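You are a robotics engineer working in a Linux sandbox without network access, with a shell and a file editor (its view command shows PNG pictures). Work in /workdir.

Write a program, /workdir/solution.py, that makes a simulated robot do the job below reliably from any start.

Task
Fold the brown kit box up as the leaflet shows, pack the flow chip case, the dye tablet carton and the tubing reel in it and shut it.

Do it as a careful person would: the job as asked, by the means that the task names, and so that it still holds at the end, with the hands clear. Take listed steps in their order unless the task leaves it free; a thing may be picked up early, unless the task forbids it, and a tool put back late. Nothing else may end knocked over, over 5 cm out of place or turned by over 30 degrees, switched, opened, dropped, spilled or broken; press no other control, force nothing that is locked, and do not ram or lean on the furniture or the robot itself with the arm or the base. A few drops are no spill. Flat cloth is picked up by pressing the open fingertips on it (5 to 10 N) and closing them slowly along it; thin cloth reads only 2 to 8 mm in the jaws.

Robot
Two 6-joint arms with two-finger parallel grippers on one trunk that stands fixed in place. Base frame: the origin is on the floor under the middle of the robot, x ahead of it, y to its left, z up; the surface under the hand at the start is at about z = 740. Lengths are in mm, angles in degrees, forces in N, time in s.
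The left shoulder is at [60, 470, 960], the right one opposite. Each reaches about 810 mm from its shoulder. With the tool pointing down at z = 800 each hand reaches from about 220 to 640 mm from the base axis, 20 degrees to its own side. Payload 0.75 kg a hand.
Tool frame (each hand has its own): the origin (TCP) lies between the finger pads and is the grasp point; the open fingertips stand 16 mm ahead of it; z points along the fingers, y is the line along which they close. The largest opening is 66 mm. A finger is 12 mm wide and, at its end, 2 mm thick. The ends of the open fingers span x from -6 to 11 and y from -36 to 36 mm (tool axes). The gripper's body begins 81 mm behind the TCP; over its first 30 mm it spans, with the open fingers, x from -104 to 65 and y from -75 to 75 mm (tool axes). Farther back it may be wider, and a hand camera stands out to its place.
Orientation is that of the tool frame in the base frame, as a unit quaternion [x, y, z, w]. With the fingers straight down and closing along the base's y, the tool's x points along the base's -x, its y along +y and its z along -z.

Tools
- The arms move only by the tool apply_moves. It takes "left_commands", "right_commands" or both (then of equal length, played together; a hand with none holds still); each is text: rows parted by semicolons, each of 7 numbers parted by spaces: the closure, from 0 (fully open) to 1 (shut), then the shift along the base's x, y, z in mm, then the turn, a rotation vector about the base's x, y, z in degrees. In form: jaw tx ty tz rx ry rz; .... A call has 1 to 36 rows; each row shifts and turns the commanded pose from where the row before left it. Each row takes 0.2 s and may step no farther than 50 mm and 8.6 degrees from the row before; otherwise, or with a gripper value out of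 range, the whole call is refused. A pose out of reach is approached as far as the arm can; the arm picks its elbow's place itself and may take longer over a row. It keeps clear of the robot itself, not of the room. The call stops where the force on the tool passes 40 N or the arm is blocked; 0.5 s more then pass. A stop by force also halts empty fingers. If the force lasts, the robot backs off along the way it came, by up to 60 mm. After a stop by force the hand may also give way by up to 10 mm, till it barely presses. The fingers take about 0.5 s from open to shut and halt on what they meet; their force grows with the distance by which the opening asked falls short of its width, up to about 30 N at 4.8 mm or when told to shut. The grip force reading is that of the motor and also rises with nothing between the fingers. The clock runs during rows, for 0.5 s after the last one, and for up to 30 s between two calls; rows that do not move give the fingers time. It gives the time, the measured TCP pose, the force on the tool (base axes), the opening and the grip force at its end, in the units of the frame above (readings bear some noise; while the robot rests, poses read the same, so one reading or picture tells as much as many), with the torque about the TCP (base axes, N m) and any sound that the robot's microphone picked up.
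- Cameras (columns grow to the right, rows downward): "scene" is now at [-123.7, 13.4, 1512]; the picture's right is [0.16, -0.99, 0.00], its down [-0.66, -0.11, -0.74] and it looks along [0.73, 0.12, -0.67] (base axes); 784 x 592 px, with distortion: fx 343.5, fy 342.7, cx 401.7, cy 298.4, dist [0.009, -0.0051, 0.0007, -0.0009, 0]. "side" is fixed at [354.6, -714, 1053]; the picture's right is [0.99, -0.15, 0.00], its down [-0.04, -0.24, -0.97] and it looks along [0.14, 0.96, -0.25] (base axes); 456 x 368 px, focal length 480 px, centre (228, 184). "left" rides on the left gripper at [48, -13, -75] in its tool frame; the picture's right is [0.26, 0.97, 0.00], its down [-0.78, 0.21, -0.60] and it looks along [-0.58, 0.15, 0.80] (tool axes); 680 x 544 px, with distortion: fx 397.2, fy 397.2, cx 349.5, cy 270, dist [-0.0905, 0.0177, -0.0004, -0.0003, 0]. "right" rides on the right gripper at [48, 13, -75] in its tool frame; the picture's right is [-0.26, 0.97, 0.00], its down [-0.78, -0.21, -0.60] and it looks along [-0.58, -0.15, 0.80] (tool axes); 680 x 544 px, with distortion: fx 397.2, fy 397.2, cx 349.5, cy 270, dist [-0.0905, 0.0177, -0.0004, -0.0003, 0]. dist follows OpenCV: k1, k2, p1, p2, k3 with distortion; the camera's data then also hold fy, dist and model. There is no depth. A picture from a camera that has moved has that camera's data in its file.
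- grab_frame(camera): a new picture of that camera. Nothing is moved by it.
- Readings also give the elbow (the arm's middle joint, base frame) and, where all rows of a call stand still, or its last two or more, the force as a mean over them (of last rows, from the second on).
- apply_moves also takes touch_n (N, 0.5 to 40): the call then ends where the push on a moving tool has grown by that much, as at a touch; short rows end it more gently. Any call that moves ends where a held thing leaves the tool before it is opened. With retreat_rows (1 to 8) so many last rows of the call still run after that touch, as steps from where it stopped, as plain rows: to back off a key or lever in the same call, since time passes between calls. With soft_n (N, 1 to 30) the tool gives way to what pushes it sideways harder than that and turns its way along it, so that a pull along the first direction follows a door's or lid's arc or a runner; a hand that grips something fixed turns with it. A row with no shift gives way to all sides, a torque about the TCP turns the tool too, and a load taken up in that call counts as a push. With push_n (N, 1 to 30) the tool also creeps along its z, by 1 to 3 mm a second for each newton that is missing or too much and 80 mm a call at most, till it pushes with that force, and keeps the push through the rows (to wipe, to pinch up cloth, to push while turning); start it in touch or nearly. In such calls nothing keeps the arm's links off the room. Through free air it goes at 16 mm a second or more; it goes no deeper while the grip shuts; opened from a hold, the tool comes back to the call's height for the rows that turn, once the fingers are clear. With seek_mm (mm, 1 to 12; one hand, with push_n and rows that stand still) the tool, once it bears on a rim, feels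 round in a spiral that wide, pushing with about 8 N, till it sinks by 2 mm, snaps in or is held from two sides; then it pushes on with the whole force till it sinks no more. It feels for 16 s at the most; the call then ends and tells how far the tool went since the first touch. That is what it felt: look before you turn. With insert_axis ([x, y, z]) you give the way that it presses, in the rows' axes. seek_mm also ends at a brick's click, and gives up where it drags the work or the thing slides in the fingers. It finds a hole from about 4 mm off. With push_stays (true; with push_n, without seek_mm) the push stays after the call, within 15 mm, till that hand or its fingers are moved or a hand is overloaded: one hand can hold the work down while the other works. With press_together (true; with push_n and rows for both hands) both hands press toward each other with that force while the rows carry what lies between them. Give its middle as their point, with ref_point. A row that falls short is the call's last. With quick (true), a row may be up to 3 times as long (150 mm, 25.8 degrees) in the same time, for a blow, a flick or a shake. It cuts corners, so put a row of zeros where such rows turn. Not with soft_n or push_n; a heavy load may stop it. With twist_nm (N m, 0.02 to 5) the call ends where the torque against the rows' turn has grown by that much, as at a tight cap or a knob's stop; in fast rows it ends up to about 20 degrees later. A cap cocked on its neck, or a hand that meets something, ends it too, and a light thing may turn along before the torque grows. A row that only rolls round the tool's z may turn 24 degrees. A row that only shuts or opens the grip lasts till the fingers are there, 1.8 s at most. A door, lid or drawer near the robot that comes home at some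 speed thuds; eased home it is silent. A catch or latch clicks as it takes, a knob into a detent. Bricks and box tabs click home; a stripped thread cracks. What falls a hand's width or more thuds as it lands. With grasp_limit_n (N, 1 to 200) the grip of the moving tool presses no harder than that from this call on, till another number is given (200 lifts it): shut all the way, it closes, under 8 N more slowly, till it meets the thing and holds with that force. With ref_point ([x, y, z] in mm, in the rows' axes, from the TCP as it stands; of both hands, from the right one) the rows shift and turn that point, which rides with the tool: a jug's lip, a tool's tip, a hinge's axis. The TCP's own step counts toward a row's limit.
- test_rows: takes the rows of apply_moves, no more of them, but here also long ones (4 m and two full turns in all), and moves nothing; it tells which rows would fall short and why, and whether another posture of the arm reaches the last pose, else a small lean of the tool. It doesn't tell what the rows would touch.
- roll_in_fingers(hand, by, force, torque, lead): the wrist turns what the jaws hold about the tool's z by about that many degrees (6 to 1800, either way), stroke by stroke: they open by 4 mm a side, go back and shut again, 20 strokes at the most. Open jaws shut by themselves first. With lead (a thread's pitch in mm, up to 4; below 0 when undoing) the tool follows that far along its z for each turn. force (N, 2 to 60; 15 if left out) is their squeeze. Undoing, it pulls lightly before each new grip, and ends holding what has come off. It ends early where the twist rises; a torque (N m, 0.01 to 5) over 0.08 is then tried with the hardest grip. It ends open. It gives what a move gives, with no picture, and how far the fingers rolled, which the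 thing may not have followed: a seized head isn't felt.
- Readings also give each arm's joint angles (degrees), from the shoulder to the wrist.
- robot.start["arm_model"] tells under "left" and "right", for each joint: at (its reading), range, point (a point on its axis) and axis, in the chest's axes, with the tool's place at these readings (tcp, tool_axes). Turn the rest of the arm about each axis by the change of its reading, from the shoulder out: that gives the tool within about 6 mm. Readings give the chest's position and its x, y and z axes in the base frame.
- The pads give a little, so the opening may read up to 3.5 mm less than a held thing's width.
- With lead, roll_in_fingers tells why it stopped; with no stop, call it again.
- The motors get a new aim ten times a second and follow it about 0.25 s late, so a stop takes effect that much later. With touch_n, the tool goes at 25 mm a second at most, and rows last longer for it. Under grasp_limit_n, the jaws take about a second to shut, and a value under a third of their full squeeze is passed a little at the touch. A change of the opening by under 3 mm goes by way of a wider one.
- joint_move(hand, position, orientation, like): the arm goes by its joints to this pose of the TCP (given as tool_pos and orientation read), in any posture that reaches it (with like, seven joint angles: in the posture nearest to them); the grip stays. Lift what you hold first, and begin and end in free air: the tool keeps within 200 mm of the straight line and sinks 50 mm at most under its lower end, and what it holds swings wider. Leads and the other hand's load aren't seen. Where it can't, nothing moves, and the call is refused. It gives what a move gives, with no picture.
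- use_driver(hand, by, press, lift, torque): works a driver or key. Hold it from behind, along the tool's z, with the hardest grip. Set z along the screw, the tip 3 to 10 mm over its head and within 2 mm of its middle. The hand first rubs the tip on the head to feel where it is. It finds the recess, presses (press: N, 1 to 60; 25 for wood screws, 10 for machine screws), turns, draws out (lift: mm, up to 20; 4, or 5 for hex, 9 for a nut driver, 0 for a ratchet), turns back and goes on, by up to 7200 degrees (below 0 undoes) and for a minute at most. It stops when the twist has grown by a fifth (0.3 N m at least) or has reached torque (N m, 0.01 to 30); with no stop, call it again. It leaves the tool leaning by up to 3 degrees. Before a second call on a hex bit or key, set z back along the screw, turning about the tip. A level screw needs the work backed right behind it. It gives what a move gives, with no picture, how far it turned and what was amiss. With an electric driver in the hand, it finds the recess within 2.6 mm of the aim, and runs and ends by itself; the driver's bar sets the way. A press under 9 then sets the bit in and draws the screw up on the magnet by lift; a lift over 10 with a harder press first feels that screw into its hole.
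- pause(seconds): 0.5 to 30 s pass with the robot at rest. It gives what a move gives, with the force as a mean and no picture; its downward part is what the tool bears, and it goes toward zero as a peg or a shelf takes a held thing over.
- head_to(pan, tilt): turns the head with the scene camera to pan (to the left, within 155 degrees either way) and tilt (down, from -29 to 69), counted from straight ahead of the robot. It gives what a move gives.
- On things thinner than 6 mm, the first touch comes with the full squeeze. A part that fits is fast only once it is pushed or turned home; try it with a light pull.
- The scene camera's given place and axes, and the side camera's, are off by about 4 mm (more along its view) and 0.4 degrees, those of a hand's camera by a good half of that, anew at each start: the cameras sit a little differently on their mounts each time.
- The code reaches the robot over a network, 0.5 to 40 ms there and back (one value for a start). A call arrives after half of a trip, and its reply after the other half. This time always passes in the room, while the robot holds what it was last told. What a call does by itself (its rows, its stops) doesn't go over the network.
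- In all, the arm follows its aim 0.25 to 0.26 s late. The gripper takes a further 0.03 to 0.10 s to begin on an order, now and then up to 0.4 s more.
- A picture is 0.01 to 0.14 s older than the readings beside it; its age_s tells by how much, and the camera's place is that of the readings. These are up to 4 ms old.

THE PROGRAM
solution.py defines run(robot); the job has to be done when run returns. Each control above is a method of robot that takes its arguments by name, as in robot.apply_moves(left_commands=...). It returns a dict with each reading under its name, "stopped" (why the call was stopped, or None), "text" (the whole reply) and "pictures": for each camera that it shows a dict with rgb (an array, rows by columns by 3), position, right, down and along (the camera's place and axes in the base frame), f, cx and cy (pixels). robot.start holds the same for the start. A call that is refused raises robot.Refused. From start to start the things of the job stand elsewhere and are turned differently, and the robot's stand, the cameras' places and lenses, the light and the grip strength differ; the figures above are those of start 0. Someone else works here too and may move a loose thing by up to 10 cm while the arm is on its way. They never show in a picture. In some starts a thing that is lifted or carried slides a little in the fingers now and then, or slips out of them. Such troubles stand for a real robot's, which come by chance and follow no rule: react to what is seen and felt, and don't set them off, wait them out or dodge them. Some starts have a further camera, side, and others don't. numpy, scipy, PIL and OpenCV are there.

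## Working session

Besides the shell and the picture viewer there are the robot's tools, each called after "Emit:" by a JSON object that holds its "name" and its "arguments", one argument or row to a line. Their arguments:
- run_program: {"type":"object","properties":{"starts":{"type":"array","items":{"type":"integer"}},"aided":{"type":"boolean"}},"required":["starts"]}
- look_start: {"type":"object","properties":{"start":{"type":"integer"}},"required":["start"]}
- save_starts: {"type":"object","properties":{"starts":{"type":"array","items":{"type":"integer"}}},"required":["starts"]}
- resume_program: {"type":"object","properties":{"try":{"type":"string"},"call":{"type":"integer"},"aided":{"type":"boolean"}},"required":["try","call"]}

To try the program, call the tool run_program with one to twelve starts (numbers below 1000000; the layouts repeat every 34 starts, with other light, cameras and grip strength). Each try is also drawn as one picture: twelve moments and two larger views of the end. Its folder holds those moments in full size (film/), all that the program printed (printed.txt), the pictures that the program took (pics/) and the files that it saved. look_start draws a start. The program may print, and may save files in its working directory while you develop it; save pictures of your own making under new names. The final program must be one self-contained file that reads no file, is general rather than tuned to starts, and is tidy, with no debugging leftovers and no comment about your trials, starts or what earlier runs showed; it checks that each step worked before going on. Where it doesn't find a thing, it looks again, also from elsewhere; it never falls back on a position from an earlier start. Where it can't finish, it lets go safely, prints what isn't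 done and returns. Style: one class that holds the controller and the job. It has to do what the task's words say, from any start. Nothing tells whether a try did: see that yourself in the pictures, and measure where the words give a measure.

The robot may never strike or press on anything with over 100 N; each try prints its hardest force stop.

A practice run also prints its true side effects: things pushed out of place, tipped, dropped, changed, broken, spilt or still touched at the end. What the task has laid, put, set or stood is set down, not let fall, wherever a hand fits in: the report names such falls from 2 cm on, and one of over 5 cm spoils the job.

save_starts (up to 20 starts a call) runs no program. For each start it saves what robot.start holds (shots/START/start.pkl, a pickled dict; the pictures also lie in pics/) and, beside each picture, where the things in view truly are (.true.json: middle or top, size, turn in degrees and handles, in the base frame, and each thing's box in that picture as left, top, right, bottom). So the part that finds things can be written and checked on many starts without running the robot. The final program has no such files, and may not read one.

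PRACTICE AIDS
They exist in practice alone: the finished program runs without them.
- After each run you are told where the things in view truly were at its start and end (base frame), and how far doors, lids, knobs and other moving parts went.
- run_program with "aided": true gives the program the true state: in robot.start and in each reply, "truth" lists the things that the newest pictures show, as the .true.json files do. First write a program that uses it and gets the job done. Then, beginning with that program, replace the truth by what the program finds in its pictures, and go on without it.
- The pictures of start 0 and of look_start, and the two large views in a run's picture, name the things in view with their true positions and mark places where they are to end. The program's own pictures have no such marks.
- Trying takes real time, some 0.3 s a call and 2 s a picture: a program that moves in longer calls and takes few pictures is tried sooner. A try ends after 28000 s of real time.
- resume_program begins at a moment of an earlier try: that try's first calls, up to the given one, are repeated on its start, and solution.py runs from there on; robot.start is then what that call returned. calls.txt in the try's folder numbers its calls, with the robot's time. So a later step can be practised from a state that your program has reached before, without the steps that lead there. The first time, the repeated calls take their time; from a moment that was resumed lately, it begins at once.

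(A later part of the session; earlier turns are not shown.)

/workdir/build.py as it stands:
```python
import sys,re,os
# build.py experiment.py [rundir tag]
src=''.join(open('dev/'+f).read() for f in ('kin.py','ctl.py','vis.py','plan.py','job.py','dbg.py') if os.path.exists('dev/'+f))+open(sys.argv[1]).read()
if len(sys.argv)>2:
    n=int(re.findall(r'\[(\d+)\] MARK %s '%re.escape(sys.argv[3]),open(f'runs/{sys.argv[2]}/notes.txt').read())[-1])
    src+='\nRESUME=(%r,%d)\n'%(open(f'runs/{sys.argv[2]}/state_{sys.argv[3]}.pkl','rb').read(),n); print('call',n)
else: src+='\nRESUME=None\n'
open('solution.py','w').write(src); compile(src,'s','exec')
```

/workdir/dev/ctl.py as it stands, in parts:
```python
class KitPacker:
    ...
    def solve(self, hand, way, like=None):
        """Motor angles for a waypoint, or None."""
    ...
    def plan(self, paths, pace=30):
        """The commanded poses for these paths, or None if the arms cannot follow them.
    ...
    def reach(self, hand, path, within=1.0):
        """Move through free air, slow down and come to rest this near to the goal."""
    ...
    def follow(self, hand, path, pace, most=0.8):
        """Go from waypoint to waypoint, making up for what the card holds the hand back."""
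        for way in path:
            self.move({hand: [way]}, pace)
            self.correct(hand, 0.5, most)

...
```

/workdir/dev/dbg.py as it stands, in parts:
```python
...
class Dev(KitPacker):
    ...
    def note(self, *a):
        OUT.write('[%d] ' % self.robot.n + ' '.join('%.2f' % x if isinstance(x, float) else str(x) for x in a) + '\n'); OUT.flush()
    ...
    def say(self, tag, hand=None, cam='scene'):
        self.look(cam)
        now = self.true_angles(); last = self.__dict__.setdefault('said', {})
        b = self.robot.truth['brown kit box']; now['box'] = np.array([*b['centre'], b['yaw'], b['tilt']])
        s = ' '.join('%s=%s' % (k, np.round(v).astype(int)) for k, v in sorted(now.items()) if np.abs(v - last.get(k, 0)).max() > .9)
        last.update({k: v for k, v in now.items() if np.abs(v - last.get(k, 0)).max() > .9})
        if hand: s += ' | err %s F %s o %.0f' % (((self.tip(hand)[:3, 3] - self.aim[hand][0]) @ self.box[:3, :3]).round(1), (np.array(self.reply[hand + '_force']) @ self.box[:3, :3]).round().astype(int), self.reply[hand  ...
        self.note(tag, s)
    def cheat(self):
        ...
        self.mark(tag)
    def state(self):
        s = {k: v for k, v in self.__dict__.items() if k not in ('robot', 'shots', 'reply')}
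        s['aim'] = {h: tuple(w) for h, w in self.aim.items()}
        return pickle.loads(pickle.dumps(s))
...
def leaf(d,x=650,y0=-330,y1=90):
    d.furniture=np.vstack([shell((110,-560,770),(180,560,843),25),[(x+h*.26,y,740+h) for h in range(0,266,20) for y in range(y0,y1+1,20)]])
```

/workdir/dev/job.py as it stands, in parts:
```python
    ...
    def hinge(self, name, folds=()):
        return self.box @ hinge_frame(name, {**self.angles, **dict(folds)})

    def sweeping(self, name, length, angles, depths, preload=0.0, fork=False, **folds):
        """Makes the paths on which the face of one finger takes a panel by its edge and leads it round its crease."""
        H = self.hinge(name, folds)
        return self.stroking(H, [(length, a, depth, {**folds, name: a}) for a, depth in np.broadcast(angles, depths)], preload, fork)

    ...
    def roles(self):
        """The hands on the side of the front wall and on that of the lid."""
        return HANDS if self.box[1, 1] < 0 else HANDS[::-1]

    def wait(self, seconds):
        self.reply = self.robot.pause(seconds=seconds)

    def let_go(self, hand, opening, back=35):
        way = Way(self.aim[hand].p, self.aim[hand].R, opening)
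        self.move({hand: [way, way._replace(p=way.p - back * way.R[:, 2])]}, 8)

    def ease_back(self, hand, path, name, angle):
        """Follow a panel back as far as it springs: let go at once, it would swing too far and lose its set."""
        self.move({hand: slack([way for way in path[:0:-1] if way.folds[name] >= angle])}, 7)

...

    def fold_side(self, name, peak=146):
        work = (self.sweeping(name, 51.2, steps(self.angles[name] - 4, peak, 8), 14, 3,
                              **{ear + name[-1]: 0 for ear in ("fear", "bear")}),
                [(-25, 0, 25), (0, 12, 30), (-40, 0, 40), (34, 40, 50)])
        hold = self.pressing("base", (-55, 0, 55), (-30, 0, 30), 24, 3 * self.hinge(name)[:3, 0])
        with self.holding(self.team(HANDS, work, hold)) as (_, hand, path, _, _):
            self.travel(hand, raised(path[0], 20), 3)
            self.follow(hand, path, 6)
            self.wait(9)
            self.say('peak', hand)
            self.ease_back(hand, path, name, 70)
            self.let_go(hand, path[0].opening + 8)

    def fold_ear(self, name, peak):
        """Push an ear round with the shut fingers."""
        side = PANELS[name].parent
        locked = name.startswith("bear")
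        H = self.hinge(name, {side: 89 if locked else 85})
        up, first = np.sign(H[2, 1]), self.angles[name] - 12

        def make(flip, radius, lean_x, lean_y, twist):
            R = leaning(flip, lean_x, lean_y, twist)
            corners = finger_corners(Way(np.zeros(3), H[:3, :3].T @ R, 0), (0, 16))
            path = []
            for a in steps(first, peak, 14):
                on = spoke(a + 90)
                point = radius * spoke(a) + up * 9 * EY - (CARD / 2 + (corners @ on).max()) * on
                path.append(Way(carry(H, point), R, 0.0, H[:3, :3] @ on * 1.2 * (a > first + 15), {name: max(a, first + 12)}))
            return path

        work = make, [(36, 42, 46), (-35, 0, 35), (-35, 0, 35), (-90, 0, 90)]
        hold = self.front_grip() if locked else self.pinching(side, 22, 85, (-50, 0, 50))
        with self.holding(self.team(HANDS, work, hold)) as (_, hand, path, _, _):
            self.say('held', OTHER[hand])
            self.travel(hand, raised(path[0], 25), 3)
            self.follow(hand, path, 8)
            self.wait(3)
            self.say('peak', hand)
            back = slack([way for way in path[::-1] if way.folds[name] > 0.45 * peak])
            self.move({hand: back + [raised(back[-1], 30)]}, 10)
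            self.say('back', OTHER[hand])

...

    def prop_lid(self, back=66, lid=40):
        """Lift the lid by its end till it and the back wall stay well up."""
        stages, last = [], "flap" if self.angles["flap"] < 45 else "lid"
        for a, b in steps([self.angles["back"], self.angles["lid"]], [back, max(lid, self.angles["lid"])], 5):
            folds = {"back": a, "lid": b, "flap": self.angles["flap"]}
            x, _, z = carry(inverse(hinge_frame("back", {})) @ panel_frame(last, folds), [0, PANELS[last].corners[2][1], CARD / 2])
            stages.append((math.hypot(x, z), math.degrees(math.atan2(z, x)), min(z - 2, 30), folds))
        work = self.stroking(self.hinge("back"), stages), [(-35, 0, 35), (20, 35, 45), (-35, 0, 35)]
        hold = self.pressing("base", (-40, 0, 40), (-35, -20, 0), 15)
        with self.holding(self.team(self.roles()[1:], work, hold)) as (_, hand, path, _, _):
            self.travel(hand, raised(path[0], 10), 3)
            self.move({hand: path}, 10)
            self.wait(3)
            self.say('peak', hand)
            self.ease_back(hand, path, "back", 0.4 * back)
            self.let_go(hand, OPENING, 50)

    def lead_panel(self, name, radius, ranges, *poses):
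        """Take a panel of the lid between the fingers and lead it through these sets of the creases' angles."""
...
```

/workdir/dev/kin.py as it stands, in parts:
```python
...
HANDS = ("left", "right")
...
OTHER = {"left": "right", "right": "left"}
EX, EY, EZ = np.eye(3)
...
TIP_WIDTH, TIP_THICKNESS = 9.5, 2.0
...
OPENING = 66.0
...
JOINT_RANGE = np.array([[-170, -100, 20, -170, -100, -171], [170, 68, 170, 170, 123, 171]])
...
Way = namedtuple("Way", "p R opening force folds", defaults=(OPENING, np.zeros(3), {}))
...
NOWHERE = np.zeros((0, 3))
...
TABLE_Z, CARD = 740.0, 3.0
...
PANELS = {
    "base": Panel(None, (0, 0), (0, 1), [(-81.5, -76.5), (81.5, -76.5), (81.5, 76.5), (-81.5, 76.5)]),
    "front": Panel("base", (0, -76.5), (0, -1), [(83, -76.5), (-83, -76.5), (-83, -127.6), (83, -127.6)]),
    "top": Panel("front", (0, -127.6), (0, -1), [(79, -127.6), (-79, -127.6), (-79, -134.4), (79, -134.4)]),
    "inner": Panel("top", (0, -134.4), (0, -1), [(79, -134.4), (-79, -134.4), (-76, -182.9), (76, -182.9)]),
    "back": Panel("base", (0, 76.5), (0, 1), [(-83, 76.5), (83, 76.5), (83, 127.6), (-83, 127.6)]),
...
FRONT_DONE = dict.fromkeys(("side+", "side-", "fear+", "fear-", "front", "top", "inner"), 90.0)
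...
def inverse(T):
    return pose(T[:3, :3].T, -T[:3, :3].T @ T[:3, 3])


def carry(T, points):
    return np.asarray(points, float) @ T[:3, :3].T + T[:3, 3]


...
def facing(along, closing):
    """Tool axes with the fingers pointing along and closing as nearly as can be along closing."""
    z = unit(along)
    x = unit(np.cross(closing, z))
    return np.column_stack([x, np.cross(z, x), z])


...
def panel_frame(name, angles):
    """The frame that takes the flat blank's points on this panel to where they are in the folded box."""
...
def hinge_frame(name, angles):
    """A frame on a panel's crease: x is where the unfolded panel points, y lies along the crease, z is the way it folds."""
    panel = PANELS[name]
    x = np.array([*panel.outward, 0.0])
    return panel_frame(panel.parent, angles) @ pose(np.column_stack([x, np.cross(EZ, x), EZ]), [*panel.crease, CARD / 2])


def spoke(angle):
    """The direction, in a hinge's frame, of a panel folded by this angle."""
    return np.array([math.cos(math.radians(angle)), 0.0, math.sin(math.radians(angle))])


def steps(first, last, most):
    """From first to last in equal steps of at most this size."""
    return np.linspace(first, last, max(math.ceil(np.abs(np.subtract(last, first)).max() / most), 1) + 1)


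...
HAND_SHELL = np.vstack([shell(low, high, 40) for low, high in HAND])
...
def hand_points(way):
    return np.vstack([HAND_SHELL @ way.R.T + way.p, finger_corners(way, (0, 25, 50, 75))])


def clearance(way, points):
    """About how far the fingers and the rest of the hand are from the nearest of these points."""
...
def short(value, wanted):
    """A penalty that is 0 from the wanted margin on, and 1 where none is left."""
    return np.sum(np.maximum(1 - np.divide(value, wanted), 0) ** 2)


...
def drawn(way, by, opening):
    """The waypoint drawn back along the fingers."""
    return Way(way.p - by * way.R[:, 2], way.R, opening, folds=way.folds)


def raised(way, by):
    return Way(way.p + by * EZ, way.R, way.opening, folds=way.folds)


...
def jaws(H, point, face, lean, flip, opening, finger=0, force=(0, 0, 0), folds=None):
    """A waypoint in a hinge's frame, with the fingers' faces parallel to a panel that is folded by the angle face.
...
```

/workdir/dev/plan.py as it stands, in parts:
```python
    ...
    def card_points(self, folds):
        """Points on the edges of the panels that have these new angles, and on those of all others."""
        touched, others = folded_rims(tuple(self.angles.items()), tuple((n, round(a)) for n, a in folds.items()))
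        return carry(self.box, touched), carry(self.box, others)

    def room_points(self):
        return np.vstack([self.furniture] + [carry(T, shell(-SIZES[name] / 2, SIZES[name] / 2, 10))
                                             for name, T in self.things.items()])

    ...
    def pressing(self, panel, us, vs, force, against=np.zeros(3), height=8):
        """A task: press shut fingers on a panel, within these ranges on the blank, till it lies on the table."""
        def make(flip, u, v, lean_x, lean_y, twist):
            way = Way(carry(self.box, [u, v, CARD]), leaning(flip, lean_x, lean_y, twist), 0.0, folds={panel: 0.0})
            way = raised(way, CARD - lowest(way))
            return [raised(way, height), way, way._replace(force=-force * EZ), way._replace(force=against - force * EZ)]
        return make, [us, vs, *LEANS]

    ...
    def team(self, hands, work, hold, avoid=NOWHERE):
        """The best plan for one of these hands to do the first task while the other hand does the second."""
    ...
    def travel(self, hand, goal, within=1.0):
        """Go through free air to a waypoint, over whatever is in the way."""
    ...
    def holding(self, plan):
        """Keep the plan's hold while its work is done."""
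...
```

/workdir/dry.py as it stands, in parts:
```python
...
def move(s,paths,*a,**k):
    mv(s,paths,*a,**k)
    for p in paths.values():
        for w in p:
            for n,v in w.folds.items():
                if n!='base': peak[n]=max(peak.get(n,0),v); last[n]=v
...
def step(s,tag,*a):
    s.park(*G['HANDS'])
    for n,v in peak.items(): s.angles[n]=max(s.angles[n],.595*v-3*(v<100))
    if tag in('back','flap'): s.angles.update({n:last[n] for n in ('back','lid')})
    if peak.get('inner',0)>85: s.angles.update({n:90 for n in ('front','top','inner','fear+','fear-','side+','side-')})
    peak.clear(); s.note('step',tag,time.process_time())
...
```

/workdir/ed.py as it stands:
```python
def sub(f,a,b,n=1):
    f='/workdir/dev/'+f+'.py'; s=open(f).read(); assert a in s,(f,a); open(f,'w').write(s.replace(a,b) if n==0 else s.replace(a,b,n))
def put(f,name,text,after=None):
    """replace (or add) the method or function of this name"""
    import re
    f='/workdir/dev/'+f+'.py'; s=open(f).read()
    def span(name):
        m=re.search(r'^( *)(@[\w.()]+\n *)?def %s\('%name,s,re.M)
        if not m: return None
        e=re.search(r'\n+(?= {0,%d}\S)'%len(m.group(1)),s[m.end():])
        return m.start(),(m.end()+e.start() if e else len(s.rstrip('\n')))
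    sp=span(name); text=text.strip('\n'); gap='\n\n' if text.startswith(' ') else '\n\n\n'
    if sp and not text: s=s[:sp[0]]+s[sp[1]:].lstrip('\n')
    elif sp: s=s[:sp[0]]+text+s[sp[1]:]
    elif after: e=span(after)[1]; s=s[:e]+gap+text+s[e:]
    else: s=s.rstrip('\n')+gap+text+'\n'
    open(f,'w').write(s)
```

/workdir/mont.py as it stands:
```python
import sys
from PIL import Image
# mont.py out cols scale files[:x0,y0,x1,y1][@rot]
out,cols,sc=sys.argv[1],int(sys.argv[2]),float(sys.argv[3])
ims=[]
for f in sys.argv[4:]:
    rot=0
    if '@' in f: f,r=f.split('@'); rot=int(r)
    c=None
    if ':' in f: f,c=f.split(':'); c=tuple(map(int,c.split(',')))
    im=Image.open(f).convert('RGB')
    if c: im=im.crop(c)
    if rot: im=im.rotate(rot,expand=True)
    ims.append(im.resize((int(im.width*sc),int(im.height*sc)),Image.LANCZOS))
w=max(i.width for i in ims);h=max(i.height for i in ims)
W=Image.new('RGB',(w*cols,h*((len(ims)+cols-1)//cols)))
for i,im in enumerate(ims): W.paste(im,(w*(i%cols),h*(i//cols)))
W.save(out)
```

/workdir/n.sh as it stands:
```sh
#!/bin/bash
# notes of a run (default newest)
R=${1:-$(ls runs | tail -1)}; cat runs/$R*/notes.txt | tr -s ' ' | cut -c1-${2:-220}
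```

```bash
cd /workdir && ./n.sh
```

```text
[266] start 
[266] plan 0.75 left [-1. 4. 20. 8.]
[283] 100 box=[ 400 12 741 -172 0] fear+=93 fear-=92 front=88 inner=11 side+=90 side-=89 top=90 | err [ 1. -3. -2.] F [-1 1 8] o 30
[285] wipe inner=13 side+=91 side-=91 top=97 | err [ 0.8 -2.5 -1. ] F [ 1 -2 11] o 30
[287] wipe front=89 inner=21 top=98 | err [-0.8 -1.2 -0.3] F [ 2 -3 11] o 30
[289] wipe inner=27 | err [-1.7 -0.2 1.4] F [ 1 -2 8] o 30
[291] wipe inner=39 | err [-1.1 0.2 1. ] F [ 1 -1 6] o 30
[293] wipe fear+=92 fear-=91 inner=49 | err [-0.4 0.1 -0.4] F [1 0 5] o 30
[295] squeezed fear+=90 fear-=90 inner=62 top=97 | err [0.1 6.1 3.9] F [-1 5 -3] o 22
[297] out box=[ 401 12 741 -172 0] inner=103 side+=89 side-=88 top=71 | err [-0.6 -4.8 1.5] F [ 3 -5 6] o 13
[299] in box=[ 401 11 741 -172 0] front=90 inner=105 top=75 | err [-1.1 7. 6. ] F [ 2 -1 6] o 14
[301] out inner=108 top=68 | err [-1.2 -4.9 -2.1] F [-1 -1 3] o 12
[302] heard: click, click
[303] in back=2 box=[ 401 12 744 -172 2] inner=100 top=81 | err [-0.8 7.9 7.7] F [ 0 -1 6] o 12
[311] => roll back=0 box=[ 400 12 741 -172 0] front=90 inner=99 lid=17
[311] MARK roll t 701.30
[311] plan 0.34 right [-1. 42. 14. -4. 29.]
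[314] held box=[ 399 12 742 -172 0] inner=100 | err [ 2. 0.1 -0.5] F [-1 0 3] o 8
[331] peak bear+=146 box=[ 399 11 742 -172 0] | err [-0.9 -0.5 0.1] F [1 3 2] o 0
[333] back bear+=83 | err [ 2. 0.5 -0.5] F [ 0 -1 2] o 8
[339] => b+ box=[ 399 12 742 -172 0] inner=98
[339] MARK b+ t 757.80
[339] plan 0.12 right [ 1. 41. 25. -7. -37.]
[342] held inner=100 | err [0. 0.8 1. ] F [ 2 -1 1] o 8
[358] peak bear-=152 box=[ 400 11 742 -172 0] | err [-0.3 0.1 0.5] F [3 2 1] o 0
[360] back bear-=87 box=[ 401 11 742 -172 0] | err [-1.2 1.5 1. ] F [1 0 3] o 8
[366] => b- inner=98
[367] side {}
[368] left {}
[369] right {}
[369] MARK b- t 813.30
[369] plan 0.01 right [ 1. 0. 35. 0.]
[376] peak box=[ 400 11 741 -172 0] lid=28 | err [ 1.2 -2.7 2.1] F [ 3 2 -1] o 66
[384] => prop box=[ 401 11 742 -172 0]
[384] MARK prop t 865.30
[384] plan 0.12 right [ 1. -4. -2.]
[390] gripped box=[ 402 10 742 -172 0] lid=29 | err [-1. -1.4 -0.2] F [0 1 0] o 2
[394] peak back=56 bear+=87 box=[ 405 13 748 -172 5] flap=-1 lid=44 top=82 | err [-4.1 9.3 0. ] F [ 3 5 -2] o 3
[403] => back back=23 bear+=83 box=[ 405 13 741 -172 0] inner=98 lid=32
[403] MARK back t 928.40
[403] plan 0.08 right [ 1. 30. 80.]
[408] gripped | err [-0.8 -0.4 1.2] F [3 3 2] o 2
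[411] peak box=[ 406 13 742 -172 0] wing+=88 | err [1.4 0.6 0.3] F [2 2 0] o 2
[419] => w+ box=[ 406 13 741 -172 0] wing+=49
[419] MARK w+ t 982.90
[419] plan 0.76 right [ 1. -33. -79.]
[424] gripped box=[ 405 13 741 -172 0] | err [ 3.5 -1.1 -5.4] F [ 3 0 -1] o 2
[427] peak back=27 box=[ 406 12 743 -172 1] lid=28 wing-=89 | err [ 0.6 -0.2 0.5] F [-5 -1 -1] o 2
[435] => w- back=25 box=[ 405 12 741 -173 0] lid=29 wing-=49
[435] MARK w- t 1041.70
[435] plan 0.08 right [1. 0. 0.]
[440] gripped lid=30 | err [-0.2 -0.2 -0.2] F [1 0 0] o 2
[443] peak back=0 box=[ 405 11 741 -173 0] flap=82 lid=22 | err [-1.3 0.9 1.1] F [3 2 2] o 2
[451] => flap back=4 flap=42
[451] MARK flap t 1089.00
```

```bash
cd /workdir
cat > p.py <<'EOF'
from ed import *
put('job','fold_side','''
    def overfold(self, name, length, peak, hold, **folds):
        """Lead a raised panel far beyond upright and keep it there a while, so that it springs back to upright."""
        work = (self.sweeping(name, length, steps(self.angles[name] - 4, peak, 8), 14, 3, **folds),
                [(-25, 0, 25), (0, 12, 30), (-40, 0, 40), (34, 40, 50)])
        with self.holding(self.team(HANDS, work, hold)) as (_, hand, path, _, _):
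            self.say('held', OTHER[hand])
            self.travel(hand, raised(path[0], 20), 3)
            self.follow(hand, path, 6)
            self.wait(9)
            self.say('peak', hand, hand)
            self.ease_back(hand, path, name, peak / 2)
            self.let_go(hand, path[0].opening + 8)

    def fold_side(self, name):
        hold = self.pressing("base", (-55, 0, 55), (-30, 0, 30), 24, 3 * self.hinge(name)[:3, 0])
        self.overfold(name, 51.2, 146, hold, **{ear + name[-1]: 0 for ear in ("fear", "bear")})

    def fold_on_lid(self, name, peak):
        self.angles.update(back=0.0, lid=0.0)
        hold = self.pressing("lid", (-40, 0, 40), (150, 195, 240), 24, 3 * self.hinge(name)[:3, 0], height=55)
        self.overfold(name, 43.6, peak, hold)
''')
put('plan','front_press','''
    def front_press(self):
        """A task: press both fingertips on top of the front wall, from the front, where the lid does not come."""
        H = self.hinge("top", {"front": 90})

        def make(flip, along, tilt):
            R = facing(-spoke(-tilt), flip * EY)
            point = [CARD / 2, along, 2.5] + TIP_WIDTH / 2 * spoke(90 - tilt)
            way = Way(carry(H, point), H[:3, :3] @ R, 50.0, folds=FRONT_DONE)
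            return [raised(way, 10), way, way._replace(force=-12 * EZ)]
        return make, [(-20, 0, 20), (30, 45, 55)]
''','front_grip')
put('job','prop_lid','''
    def swinging(self, *poses):
        """A task: take the lid's end on one finger and lead it through these angles of the back wall and the lid."""
        stages, last = [], "flap" if self.angles["flap"] < 45 else "lid"
        poses = [(self.angles["back"], self.angles["lid"]), *poses]
        for back, lid in np.vstack([poses[:1]] + [steps(a, b, 6)[1:] for a, b in zip(poses, poses[1:])]):
            folds = {"back": back, "lid": lid, **{n: self.angles[n] for n in ("flap", "wing+", "wing-")}}
            T = inverse(hinge_frame("back", {})) @ panel_frame(last, folds)
            stages.append((carry(T, [0, PANELS[last].corners[2][1], 0]), back + lid, folds))
        H = self.hinge("back")

        def make(flip, along, tilt, lean):
            path = []
            for end, slope, folds in stages:
                depth = min(end[2] - 1, 30 if last == "lid" else 58)
                point = end + along * EY - depth * spoke(max(slope, 90 - tilt))
                path.append(jaws(H, point, 90 - tilt, lean, flip, np.interp(slope, (150, 170), (OPENING, 10)), -1,
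                                 1.2 * spoke(slope + 90), folds))
            return [path[0]._replace(p=path[0].p + 15 * H[:3, 0])] + path
        return make, [(-35, 0, 35), (28, 38, 50), (-25, 0, 25)]

    def raise_back(self):
        with self.holding(self.team(self.roles()[1:], self.swinging((90, 45)), self.front_press())) as (_, hand, path, _, _):
            self.say('held', OTHER[hand])
            self.travel(hand, raised(path[0], 10), 3)
            self.move({hand: path}, 10)
            self.wait(1)
            self.say('peak', hand)
            self.ease_back(hand, path, "back", 25)
            self.let_go(hand, OPENING, 70)

    def shut(self):
        with self.holding(self.team(self.roles()[1:], self.swinging((88, 50), (88, 80), (90, 90)), self.front_press())) as (_, hand, path, _, _):
            self.travel(hand, raised(path[0], 10), 3)
            self.move({hand: path[:-7]}, 10)
            for way in path[-7:-2]:
                self.move({hand: [way]}, 6)
                self.say('shut', hand)
        self.move({hand: path[-2:] + [path[-1]._replace(force=-8 * EZ)]}, 5)
        self.say('shut', hand)
        self.wait(9)
        self.move({hand: [raised(path[-1], 30)]}, 3)
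        self.say('off', hand)
''')
sub('job','''            self.follow(hand, path, 8)
            self.wait(3)''','''            self.follow(hand, path, 8)
            self.wait(6)''')
EOF
python3 p.py; cat > e18.py <<'EOF'
def experiment(d):
    leaf(d); d.say('start'); d.cheat(); d.clicks=0
    d.fold_ear('bear+',162); d.step('b+','bear+')
    d.fold_ear('bear-',160); d.step('b-'); d.angles['bear-']=90
    d.raise_back(); d.step('back','back','lid','flap')
    for m,s in (('+',1),('-',-1)):
        d.lead_panel('wing'+m,24,[np.sort([s*26,s*30,s*33]),np.sort([s*55,s*75,s*95])],{'wing'+m:90},{'wing'+m:50}); d.step('w'+m,'wing'+m,'back','lid')
    d.lead_panel('flap',20,[(-20,0,20),(-40,0,40)],{'back':5,'lid':0,'flap':90},{'back':5,'lid':5,'flap':50}); d.step('flap','back','lid','flap')
    d.fold_on_lid('wing+',156); d.step('W+','wing+')
    d.fold_on_lid('wing-',156); d.step('W-','wing-')
    d.fold_on_lid('flap',172); d.step('F','flap','back','lid')
    d.raise_back(); d.step('back2','back','lid','flap')
    d.shut(); d.step('shut')
EOF
python3 build.py e18.py 041_start2 roll && python3 dry.py 041_start2
```

```text
call 311
EXCEPTION
[311] plan 0.53 right [ -1.  43.  14.  -7. -73.]
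[331] step b+ 5.42
[331] plan 0.14 right [  1.  41.  24.  -7. -45.]
[349] step b- 7.59
[349] plan 0.53 right [ 1. 12. 44. -0.]
[361] step back 11.42
[361] plan 0.08 right [ 1. 30. 62.]
[374] step w+ 12.62
[374] plan 0.94 right [ -1. -27. -67.]
[376] EXC RuntimeError('no reach to [[533.0, -147.0, 895.0]]') [('move', 420), ('move', 1153), ('move', 16), ('reach', 464)]
```

```bash
cd /workdir && cat > e19.py <<'EOF'
def experiment(d):
    leaf(d); d.say('start'); d.cheat(); d.clicks=0; d.angles['bear-']=86
    d.fold_ear('bear+',162); d.step('b+','bear+')
    d.fold_ear('bear-',160); d.step('b-'); d.angles['bear-']=90
    d.fold_on_lid('wing+',156); d.step('W+','wing+')
    d.fold_on_lid('wing-',156); d.step('W-','wing-')
    d.fold_on_lid('flap',172); d.step('F','flap','back','lid')
    d.raise_back(); d.step('back2','back','lid','flap')
    d.shut(); d.step('shut')
EOF
python3 build.py e19.py 041_start2 flap && python3 dry.py 041_start2
```

```text
call 451
EXCEPTION
[451] plan 0.41 right [ 1. 40. 11. -4. 30.]
[469] step b+ 5.11
[469] plan 0.22 right [  1.  43.  22.  -6. -21.]
[489] step b- 7.91
[489] plan 1.37 right [-1. 14.  7. 32. 41.]
[518] step W+ 14.27
[518] plan 1.40 right [ -1. -12.   3. -31.  38.]
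[547] step W- 19.50
[547] plan 1.86 right [ 1.  2. 21. 14. 40.]
[547] EXC RuntimeError('the hands do not get at the box') [('holding', 782), ('__enter__', 141), ('overfold', 906), ('fold_on_lid', 922)]
```

```bash
cd /workdir && cat > p.py <<'EOF'
from ed import *
sub('dbg','''    def state(self):''','''    def why(self, hand, path, other):
        out = {}
        for way in path:
            q = self.solve(hand, way); t, o = self.card_points(way.folds)
            if q is None: return 'no reach'
            for k, v in dict(q=short([*(JOINT_RANGE[1] - q), *(q - JOINT_RANGE[0]), q[4] - 12], 18), table=short((HAND_SHELL @ way.R[2]).min() + way.p[2] - TABLE_Z - 5, 25), room=short(clearance(way, self.room_points()), (12, 30)), hand=short(np.subtract(clearance(way, other), 12), 35), card=short(np.add(clearance(way, o), (2, 0)), (6, 20)), own=short(np.add(clearance(way, t), (7, 0)), (5, 15))).items(): out[k] = max(out.get(k, 0), v)
        return ' '.join('%s %.1f' % kv for kv in out.items() if kv[1] > .15)
    def holding(self, plan):
        if plan.cost > .5 and plan.hand:
            self.note('why', self.why(plan.hand, plan.path, hand_points(plan.hold[-1])), '| hold', self.why(OTHER[plan.hand], plan.hold, NOWHERE), carry(inverse(self.box), plan.hold[-1].p).round())
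        return super().holding(plan)
    def state(self):''')
EOF
python3 p.py; python3 build.py e19.py 041_start2 flap && python3 dry.py 041_start2
```

```text
call 451
EXCEPTION
[451] plan 0.41 right [ 1. 40. 11. -4. 30.]
[469] step b+ 3.70
[469] plan 0.22 right [  1.  43.  22.  -6. -21.]
[489] step b- 5.75
[489] why  | hold q 0.7 card 0.3 [ 34. 150.   5.]
[489] plan 1.37 right [-1. 14.  7. 32. 41.]
[518] step W+ 11.47
[518] why  | hold q 0.9 card 0.4 [ 40. 158.   5.]
[518] plan 1.40 right [ -1. -12.   3. -31.  38.]
[547] step W- 17.86
[547] why hand 0.4 | hold q 1.0 card 0.5 [ 35. 159.   4.]
[547] plan 1.86 right [ 1.  2. 21. 14. 40.]
[547] EXC RuntimeError('the hands do not get at the box') [('holding', 782), ('__enter__', 141), ('overfold', 906), ('fold_on_lid', 922)]
```

```bash
cd /workdir && python3 -c "
from ed import *
sub('plan','plan.cost > 1.5','plan.cost > 2.5')"; python3 build.py e19.py 041_start2 flap && python3 dry.py 041_start2 | tail -8
```

```text
call 451
[547] plan 1.86 right [ 1.  2. 21. 14. 40.]
[577] step F 30.53
[577] plan 0.04 right [ 1.  0. 38.  0.]
[591] step back2 31.95
[591] why hand 0.4 | hold  [  3. -71.  58.]
[591] plan 0.82 right [ 1. -3. 42. -5.]
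[609] step shut 35.67
```

Emit:
{"name": "resume_program", "arguments": {
  "try": "041_start2",
  "call": 451,
  "aided": true
}}

```text
start 2: the program ran to its end; ended at 1550 s after 188 calls; force stops 0; side effects: none; picture: runs/042_start2/film.png
truly, at the start (base frame, mm): brown kit box middle [409.0, 7.0, 741.0], turned -174.0 degrees; flow chip case middle [539.0, 295.0, 749.0], turned 75.0 degrees; brown kit box inside top [409.0, 6.0, 743.0], turned -174.0 degrees; dye tablet carton middle [351.0, 259.0, 749.0], turned 76.0 degrees; tubing reel middle [324.0, -370.0, 749.0], turned -8.0 degrees; brown kit box right back ear middle [312.0, -105.0, 741.0], turned to 0.0 degrees (shut 90.0, open 0.0); brown kit box right lid wing middle [333.0, -204.0, 741.0], turned to 0.0 degrees (shut 90.0, open 0.0); brown kit box back wall middle [419.0, -95.0, 741.0], turned to -0.0 degrees (shut 90.0, open 0.0); brown kit box lid middle [429.0, -191.0, 741.0], turned to 0.0 degrees (shut 90.0, open 0.0); brown kit box right side middle [302.0, -4.0, 741.0], turned to -0.0 degrees (shut 90.0, open 0.0); brown kit box inner wall middle [393.0, 166.0, 741.0], turned to -0.0 degrees (shut 90.0, open 0.0); brown kit box lid flap middle [438.0, -283.0, 741.0], turned to 0.0 degrees (shut 90.0, open 0.0); brown kit box wall top middle [395.0, 138.0, 741.0], turned to -0.0 degrees (shut 90.0, open 0.0); brown kit box left back ear middle [525.0, -83.0, 741.0], turned to 0.0 degrees (shut 90.0, open 0.0); brown kit box left lid wing middle [525.0, -185.0, 741.0], turned to 0.0 degrees (shut 90.0, open 0.0); brown kit box front wall middle [398.0, 109.0, 741.0], turned to -0.0 degrees (shut 90.0, open 0.0)
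truly, at the end (base frame, mm): brown kit box middle [420.0, 20.0, 741.0], turned -173.0 degrees; flow chip case middle [539.0, 295.0, 749.0], turned 75.0 degrees; brown kit box inside top [420.0, 18.0, 743.0], turned -173.0 degrees; dye tablet carton middle [351.0, 259.0, 749.0], turned 76.0 degrees; tubing reel middle [324.0, -370.0, 749.0], turned -8.0 degrees; brown kit box lid middle [430.0, -63.0, 850.0], turned to 57.0 degrees (shut 90.0, open 0.0); brown kit box wall top middle [411.0, 93.0, 793.0], turned to 82.4 degrees (shut 90.0, open 0.0); brown kit box right lid wing middle [352.0, -53.0, 846.0], turned to 93.2 degrees (shut 90.0, open 0.0); brown kit box front wall middle [410.0, 96.0, 767.0], turned to 89.5 degrees (shut 90.0, open 0.0); brown kit box lid flap middle [425.0, -22.0, 906.0], turned to 102.7 degrees (shut 90.0, open 0.0); brown kit box inner wall middle [411.0, 89.0, 768.0], turned to 96.7 degrees (shut 90.0, open 0.0); brown kit box left front ear middle [462.0, 99.0, 767.0], turned to 89.6 degrees (shut 90.0, open 0.0); brown kit box right front ear middle [359.0, 86.0, 767.0], turned to 89.6 degrees (shut 90.0, open 0.0); brown kit box back wall middle [431.0, -71.0, 762.0], turned to 52.6 degrees (shut 90.0, open 0.0); brown kit box right back ear middle [376.0, -59.0, 767.0], turned to 90.5 degrees (shut 90.0, open 0.0); brown kit box left lid wing middle [502.0, -35.0, 846.0], turned to 95.1 degrees (shut 90.0, open 0.0)
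truly, parts that move: brown kit box right back ear turns from 90 (shut) to 0 (open) degrees: 0 at the start, -5.7 to 155.7 on the way, 90.5 at the end; brown kit box right lid wing turns from 90 (shut) to 0 (open) degrees: 0 at the start, 0 to 159.9 on the way, 93.2 at the end; brown kit box back wall turns from 90 (shut) to 0 (open) degrees: -0 at the start, -0.3 to 52.6 on the way, 52.6 at the end; brown kit box lid turns from 90 (shut) to 0 (open) degrees: 0 at the start, 0 to 92.5 on the way, 57 at the end; brown kit box right side turns from 90 (shut) to 0 (open) degrees: -0 at the start, -0 to 91.4 on the way, 89.9 at the end; brown kit box inner wall turns from 90 (shut) to 0 (open) degrees: -0 at the start, -0 to 108.3 on the way, 96.7 at the end; brown kit box lid flap turns from 90 (shut) to 0 (open) degrees: 0 at the start, -1.1 to 172 on the way, 102.7 at the end; brown kit box wall top turns from 90 (shut) to 0 (open) degrees: -0 at the start, -0 to 98.5 on the way, 82.4 at the end
```

```bash
cd /workdir && ./n.sh
```

```text
[452] start 
[452] plan 0.45 right [ 1. 41. 10. -4. 31.]
[455] held | err [-0. 0.6 2.4] F [ 1 -2 3] o 8
[466] peak bear+=156 | err [-0.9 -1.4 0.6] F [1 2 2] o 0
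[468] back bear+=93 box=[ 405 10 741 -173 0] | err [0.1 0.7 2.3] F [ 0 -2 5] o 8
[474] => b+ 
[474] MARK b+ t 1148.40
[474] plan 0.13 right [ 1. 43. 22. -5. -24.]
[478] held box=[ 406 11 742 -173 0] | err [-1.3 -0.4 0.7] F [ 0 -1 1] o 8
[489] peak bear-=156 box=[ 407 11 741 -173 0] | err [-1.7 1.6 -0.1] F [3 2 1] o 0
[491] back bear-=93 lid=23 | err [-2.2 -0.3 0.1] F [ 1 -1 3] o 8
[498] => b- 
[498] MARK b- t 1209.90
[498] why | hold q 0.8 card 0.2 [ 26. 150. 5.]
[498] plan 1.43 right [-1. 18. 6. 32. 41.]
[502] held back=5 bear+=94 box=[ 409 9 772 -174 16] lid=10 | err [0.8 0.7 0.4] F [-4 2 24] o 0
[521] peak box=[ 409 9 771 -173 16] wing+=160 | err [-1.7 0.6 -0.1] F [1 0 4] o 42
[530] => W+ back=4 bear+=92 box=[ 407 12 741 -173 0] lid=17 wing+=95
[530] MARK W+ t 1288.90
[530] why | hold q 0.8 card 0.2 [ 40. 150. 5.]
[530] plan 1.12 right [ -1. -9. 3. -33. 38.]
[534] held back=5 box=[ 407 11 764 -173 12] lid=7 | err [ 0.8 0.1 -0.1] F [ 2 0 22] o 0
[553] peak box=[ 408 11 764 -173 12] wing-=160 | err [ 0.8 0.9 -3.1] F [-3 1 3] o 40
[562] => W- back=4 box=[ 407 12 741 -173 0] lid=14 wing-=95
[562] MARK W- t 1361.90
[562] why | hold q 0.7 card 0.5 [ 38. 150. 5.]
[562] plan 1.30 right [ 1. 3. 22. 19. 39.]
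[566] held box=[ 409 13 757 -174 9] lid=4 | err [ 0.3 -1.3 -0.3] F [-1 -3 22] o 0
[588] peak flap=172 | err [-0.3 1.2 0.3] F [5 5 7] o 40
[597] => F box=[ 408 12 741 -174 0] flap=103 lid=11
[597] MARK F t 1436.10
[597] plan 0.04 right [ 1. 0. 38. 0.]
[600] held box=[ 409 12 742 -174 0] | err [0.9 0.3 1.1] F [0 0 8] o 50
[605] peak box=[ 415 14 742 -173 0] lid=66 wing+=99 wing-=99 | err [-3.3 2.9 1.9] F [3 3 0] o 65
[613] => back2 back=31 bear+=97 box=[ 415 13 741 -172 0] lid=25 wing+=95 wing-=95
[613] MARK back2 t 1487.90
[613] why hand 0.4 | hold [ 4. -71. 58.]
[613] plan 0.77 right [ 1. -4. 45. -5.]
[619] shut box=[ 420 14 741 -172 0] lid=59 side-=90 wing+=93 | err [-2.6 2.1 5. ] F [1 5 3] o 64
[621] shut lid=66 | err [-0. 0.6 0.7] F [2 3 0] o 65
[623] shut lid=71 | err [ 0.6 -1.9 1.4] F [0 0 1] o 49
[625] shut lid=73 | err [ 0.8 -2.5 2.6] F [-1 -1 1] o 32
[627] shut lid=77 | err [ 0.8 -2.7 2.6] F [-1 0 3] o 16
[630] shut box=[ 420 15 741 -172 0] lid=92 side+=90 | err [ 1.3 0.6 -4.9] F [0 0 3] o 9
[633] off box=[ 420 18 741 -173 0] lid=79 | err [-0.5 -2.3 1.7] F [-2 -1 -1] o 9
[639] => shut back=53 bear+=90 box=[ 420 20 741 -173 0] lid=57
[639] MARK shut t 1550.10
```

```bash
cd /workdir && ls runs/042_start2/pics/*scene.png | tail -12; cat > last.sh <<'EOF'
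#!/bin/bash
# last.sh cam count cols scale crop [skip]
R=$(ls runs | tail -1); F=$(ls -v runs/$R/pics/*_$1.png | head -n -${6:-0} | tail -$2 | sed "s/$/${5:+:$5}/"); python3 mont.py /tmp/m.png $3 $4 $F
EOF
chmod +x last.sh; ./last.sh scene 12 4 1.9 350,210,510,350
```

```text
runs/042_start2/pics/655_scene.png
runs/042_start2/pics/658_scene.png
runs/042_start2/pics/663_scene.png
runs/042_start2/pics/671_scene.png
runs/042_start2/pics/677_scene.png
runs/042_start2/pics/679_scene.png
runs/042_start2/pics/681_scene.png
runs/042_start2/pics/683_scene.png
runs/042_start2/pics/685_scene.png
runs/042_start2/pics/688_scene.png
runs/042_start2/pics/691_scene.png
runs/042_start2/pics/697_scene.png
```

View /tmp/m.png

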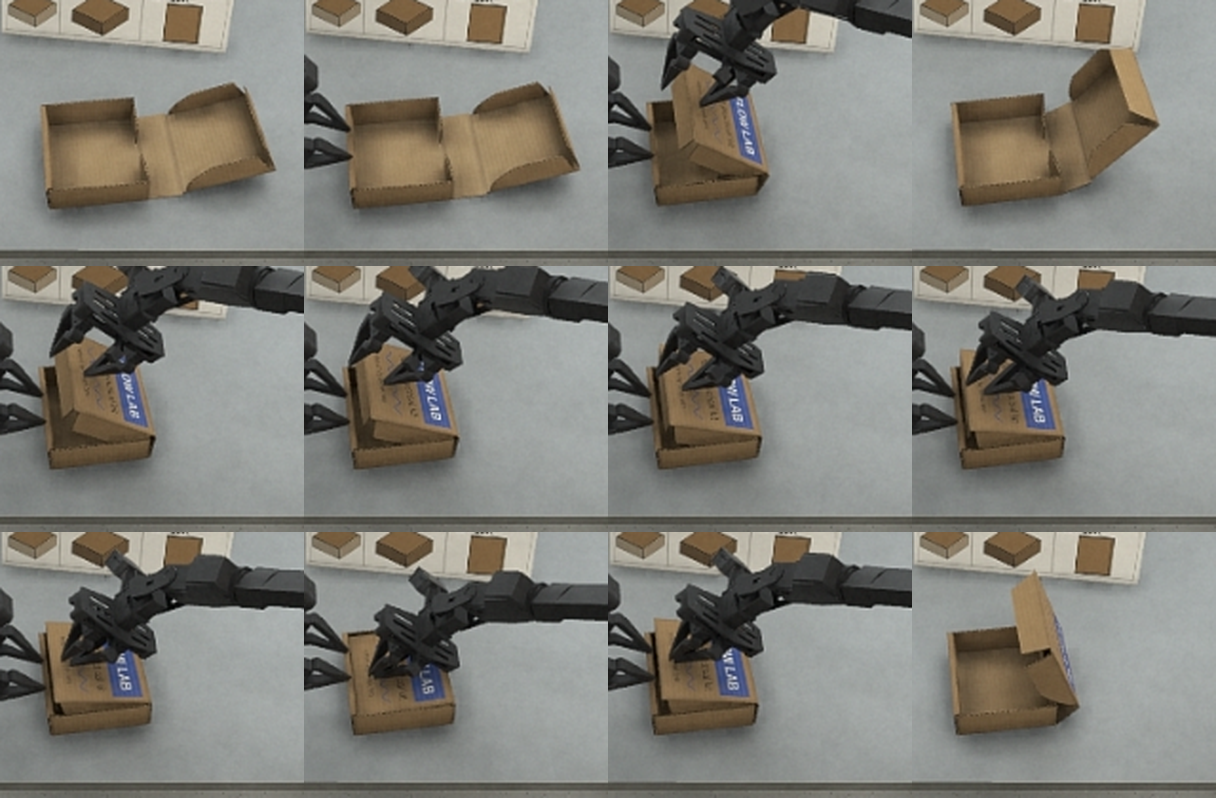

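```bash
cd /workdir
cat > p.py <<'EOF'
from ed import *
put('job','raise_back','''
    def raise_back(self):
        with self.holding(self.team(self.roles()[1:], self.swinging((90, 52)), self.front_press())) as (_, hand, path, _, _):
            self.travel(hand, raised(path[0], 10), 3)
            self.move({hand: path}, 10)
            self.wait(3)
            self.say('peak', hand, hand)
            self.ease_back(hand, path, "back", 45)
            self.say('eased', hand)
            self.let_go(hand, OPENING, 70)
''')
put('job','shut','''
    def shut(self):
        """One hand spans the lid's crease and lowers the lid, while the other steadies the box and then tucks the flap in."""
        front, hand = self.roles()
        H, G, flap = self.hinge("back"), self.hinge("front"), self.angles["flap"]
        poses = [(self.angles["back"] - 8, self.angles["lid"] - 8), (82, 48), (86, 70), (87, 82), (88, 86)]
        poses[:2] = steps(*poses[:2], 12)

        def span(flip, along, lean):
            path = []
            for back, lid in poses:
                folds = {"back": back, "lid": lid, **{n: self.angles[n] for n in ("flap", "wing+", "wing-")}}
                point = carry(inverse(hinge_frame("back", {})) @ panel_frame("lid", folds), [along, 177, 0])
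                path.append(jaws(H, point, 45, lean, flip, OPENING, 1, 2.5 * spoke(back + lid + 90) * bool(path), folds))
            return path

        def tuck(R, along, back, lid, angle):
            T = self.box @ panel_frame("flap", {"back": back, "lid": lid, "flap": angle})
            corner = R[:, 0] * np.sign(R[2, 0]) * TIP_WIDTH / 2
            return Way(carry(T, [along, 297, 0]) - corner, R, 50.0, T[:3, 2] * max(angle - flap, 0) / 8)

        plan = self.team([hand], (span, [(-20, 0, 20), (-20, 0, 20)]), self.front_press())
        *path, ajar, entered, down = plan.path
        with self.holding(plan):
            self.travel(hand, drawn(path[0], 15, OPENING), 3)
            self.follow(hand, path, 8)
            self.say('upright', hand)
        R, along = plan.hold[0].R, carry(inverse(self.box), plan.hold[0].p)[0]
        bend = [tuck(R, along, *poses[-3], a) for a in steps(flap - 10, 102, 12)]
        self.move({front: [drawn(self.aim[front], 40, 50), drawn(bend[0], 40, 50)]})
        self.follow(hand, [ajar, ajar], 5)
        self.say('ajar', hand)
        self.reach(front, bend[:1])
        self.move({front: bend, hand: [ajar._replace(force=ajar.force - way.force * [1, 1, 0]) for way in bend]}, 4)
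        self.say('bent', front)
        self.move({front: [raised(tuck(R, along, *poses[-2], 100), 4)._replace(force=bend[-1].force)],
                   hand: [entered._replace(force=self.aim[hand].force)]}, 4)
        self.say('entered', front)
        self.move({front: [drawn(self.aim[front], 25, 50)], hand: [down]}, 4)
        self.say('down', front)
        press = Way(carry(self.box, [along, -45, 57]), R, 50.0)
        self.move({front: [raised(self.aim[front], 30), raised(press, 35), press, press._replace(force=-8 * EZ)]}, 8)
        self.say('pressed', front)
        self.let_go(hand, OPENING, 50)
        self.wait(15)
        self.say('held', front)
        self.move({front: [press, raised(press, 25)]}, 3)
        self.say('off', front)
''')
EOF
python3 p.py; cat > e20.py <<'EOF'
def experiment(d):
    leaf(d); d.say('start'); d.cheat(); d.clicks=0
    d.fold_on_lid('flap',114); d.step('F','flap','back','lid')
    d.raise_back(); d.step('back2','back','lid','flap')
    d.shut(); d.step('shut','back','lid','flap')
EOF
python3 build.py e20.py 042_start2 W- && python3 dry.py 042_start2
```

```text
call 562
[562] why  | hold q 0.7 card 0.5 [ 38. 150.   5.]
[562] plan 1.26 right [ 1. -4. 17.  2. 41.]
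[579] step F 6.30
[579] plan 0.13 right [ 1.  0. 38.  0.]
[592] step back2 8.39
[592] why own 0.7 | hold  [  0. -71.  58.]
[592] plan 1.00 right [1. 0. 0.]
[616] step shut 17.14
```

Emit:
{"name": "resume_program", "arguments": {
  "try": "042_start2",
  "call": 562,
  "aided": true
}}

```text
start 2: the program ran to its end; ended at 1481 s after 51 calls; force stops 0; side effects: none; picture: runs/043_start2/film.png
truly, at the start (base frame, mm): brown kit box middle [409.0, 7.0, 741.0], turned -174.0 degrees; flow chip case middle [539.0, 295.0, 749.0], turned 75.0 degrees; brown kit box inside top [409.0, 6.0, 743.0], turned -174.0 degrees; dye tablet carton middle [351.0, 259.0, 749.0], turned 76.0 degrees; tubing reel middle [324.0, -370.0, 749.0], turned -8.0 degrees; brown kit box right back ear middle [312.0, -105.0, 741.0], turned to 0.0 degrees (shut 90.0, open 0.0); brown kit box right lid wing middle [333.0, -204.0, 741.0], turned to 0.0 degrees (shut 90.0, open 0.0); brown kit box back wall middle [419.0, -95.0, 741.0], turned to -0.0 degrees (shut 90.0, open 0.0); brown kit box lid middle [429.0, -191.0, 741.0], turned to 0.0 degrees (shut 90.0, open 0.0); brown kit box right side middle [302.0, -4.0, 741.0], turned to -0.0 degrees (shut 90.0, open 0.0); brown kit box inner wall middle [393.0, 166.0, 741.0], turned to -0.0 degrees (shut 90.0, open 0.0); brown kit box lid flap middle [438.0, -283.0, 741.0], turned to 0.0 degrees (shut 90.0, open 0.0); brown kit box wall top middle [395.0, 138.0, 741.0], turned to -0.0 degrees (shut 90.0, open 0.0); brown kit box left back ear middle [525.0, -83.0, 741.0], turned to 0.0 degrees (shut 90.0, open 0.0); brown kit box left lid wing middle [525.0, -185.0, 741.0], turned to 0.0 degrees (shut 90.0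, open 0.0); brown kit box front wall middle [398.0, 109.0, 741.0], turned to -0.0 degrees (shut 90.0, open 0.0)
truly, at the end (base frame, mm): brown kit box middle [396.0, 169.0, 741.0], turned -176.0 degrees; flow chip case middle [539.0, 295.0, 749.0], turned 75.0 degrees; brown kit box inside top [396.0, 167.0, 743.0], turned -176.0 degrees; dye tablet carton middle [339.0, 327.0, 749.0], turned 86.0 degrees; tubing reel middle [324.0, -370.0, 749.0], turned -8.0 degrees; brown kit box wall top middle [391.0, 242.0, 793.0], turned to 84.6 degrees (shut 90.0, open 0.0); brown kit box front wall middle [391.0, 245.0, 767.0], turned to 89.5 degrees (shut 90.0, open 0.0); brown kit box inner wall middle [391.0, 238.0, 768.0], turned to 94.5 degrees (shut 90.0, open 0.0); brown kit box right side middle [314.0, 163.0, 767.0], turned to 88.9 degrees (shut 90.0, open 0.0); brown kit box left side middle [478.0, 175.0, 767.0], turned to 89.0 degrees (shut 90.0, open 0.0); brown kit box lid flap middle [414.0, -74.0, 847.0], turned to 68.3 degrees (shut 90.0, open 0.0); brown kit box left back ear middle [455.0, 101.0, 767.0], turned to 92.7 degrees (shut 90.0, open 0.0); brown kit box right back ear middle [348.0, 87.0, 768.0], turned to 81.0 degrees (shut 90.0, open 0.0); brown kit box back wall middle [404.0, 67.0, 746.0], turned to 9.5 degrees (shut 90.0, open 0.0)
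truly, parts that move: brown kit box right back ear turns from 90 (shut) to 0 (open) degrees: 0 at the start, 0 to 155.7 on the way, 81 at the end; brown kit box right lid wing turns from 90 (shut) to 0 (open) degrees: 0 at the start, 0 to 159.9 on the way, 95.1 at the end; brown kit box back wall turns from 90 (shut) to 0 (open) degrees: -0 at the start, -0 to 26.1 on the way, 9.5 at the end; brown kit box lid turns from 90 (shut) to 0 (open) degrees: 0 at the start, 0 to 65.2 on the way, 22.9 at the end; brown kit box right side turns from 90 (shut) to 0 (open) degrees: -0 at the start, -0 to 89 on the way, 88.9 at the end; brown kit box inner wall turns from 90 (shut) to 0 (open) degrees: -0 at the start, -0 to 98 on the way, 94.5 at the end; brown kit box lid flap turns from 90 (shut) to 0 (open) degrees: 0 at the start, 0 to 117.1 on the way, 68.3 at the end; brown kit box wall top turns from 90 (shut) to 0 (open) degrees: -0 at the start, -0 to 84.6 on the way, 84.6 at the end
EXCEPTION
```

```bash
cd /workdir && ./n.sh;  ./last.sh scene 10 5 1.6 350,210,510,350
```

```text
[563] start 
[563] why | hold q 0.7 card 0.5 [ 38. 150. 5.]
[563] plan 1.33 right [ 1. -4. 16. -2. 40.]
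[567] held box=[ 409 13 757 -174 9] lid=4 | err [ 0.6 -0.9 -0.5] F [ 0 -3 23] o 0
[582] peak flap=117 | err [ 0.3 -1. -1. ] F [1 3 1] o 41
[591] => F box=[ 408 14 741 -174 0] flap=68 lid=10
[591] MARK F t 1426.10
[591] plan 0.12 right [ 1. 0. 39. 2.]
[601] peak back=26 bear+=82 box=[ 396 169 741 -176 0] inner=94 lid=60 top=85 | err [ 13.6 -11.8 2.2] F [2 4 0] o 66
[603] eased back=10 lid=23 | err [ 9.1 -13.5 1.8] F [-4 -2 2] o 66
[610] => back2 bear+=81
[611] side {}
[612] left {}
[613] right {}
[613] MARK back2 t 1481.10
[613] why q 0.4 table 1.7 own 3.8 | hold [ 7. -71. 58.]
[613] plan 6.92 right [ 1. 2. -0.]
[613] EXC RuntimeError('the hands do not get at the box') [('holding', 782), ('__enter__', 141), ('shut', 1056)]
```

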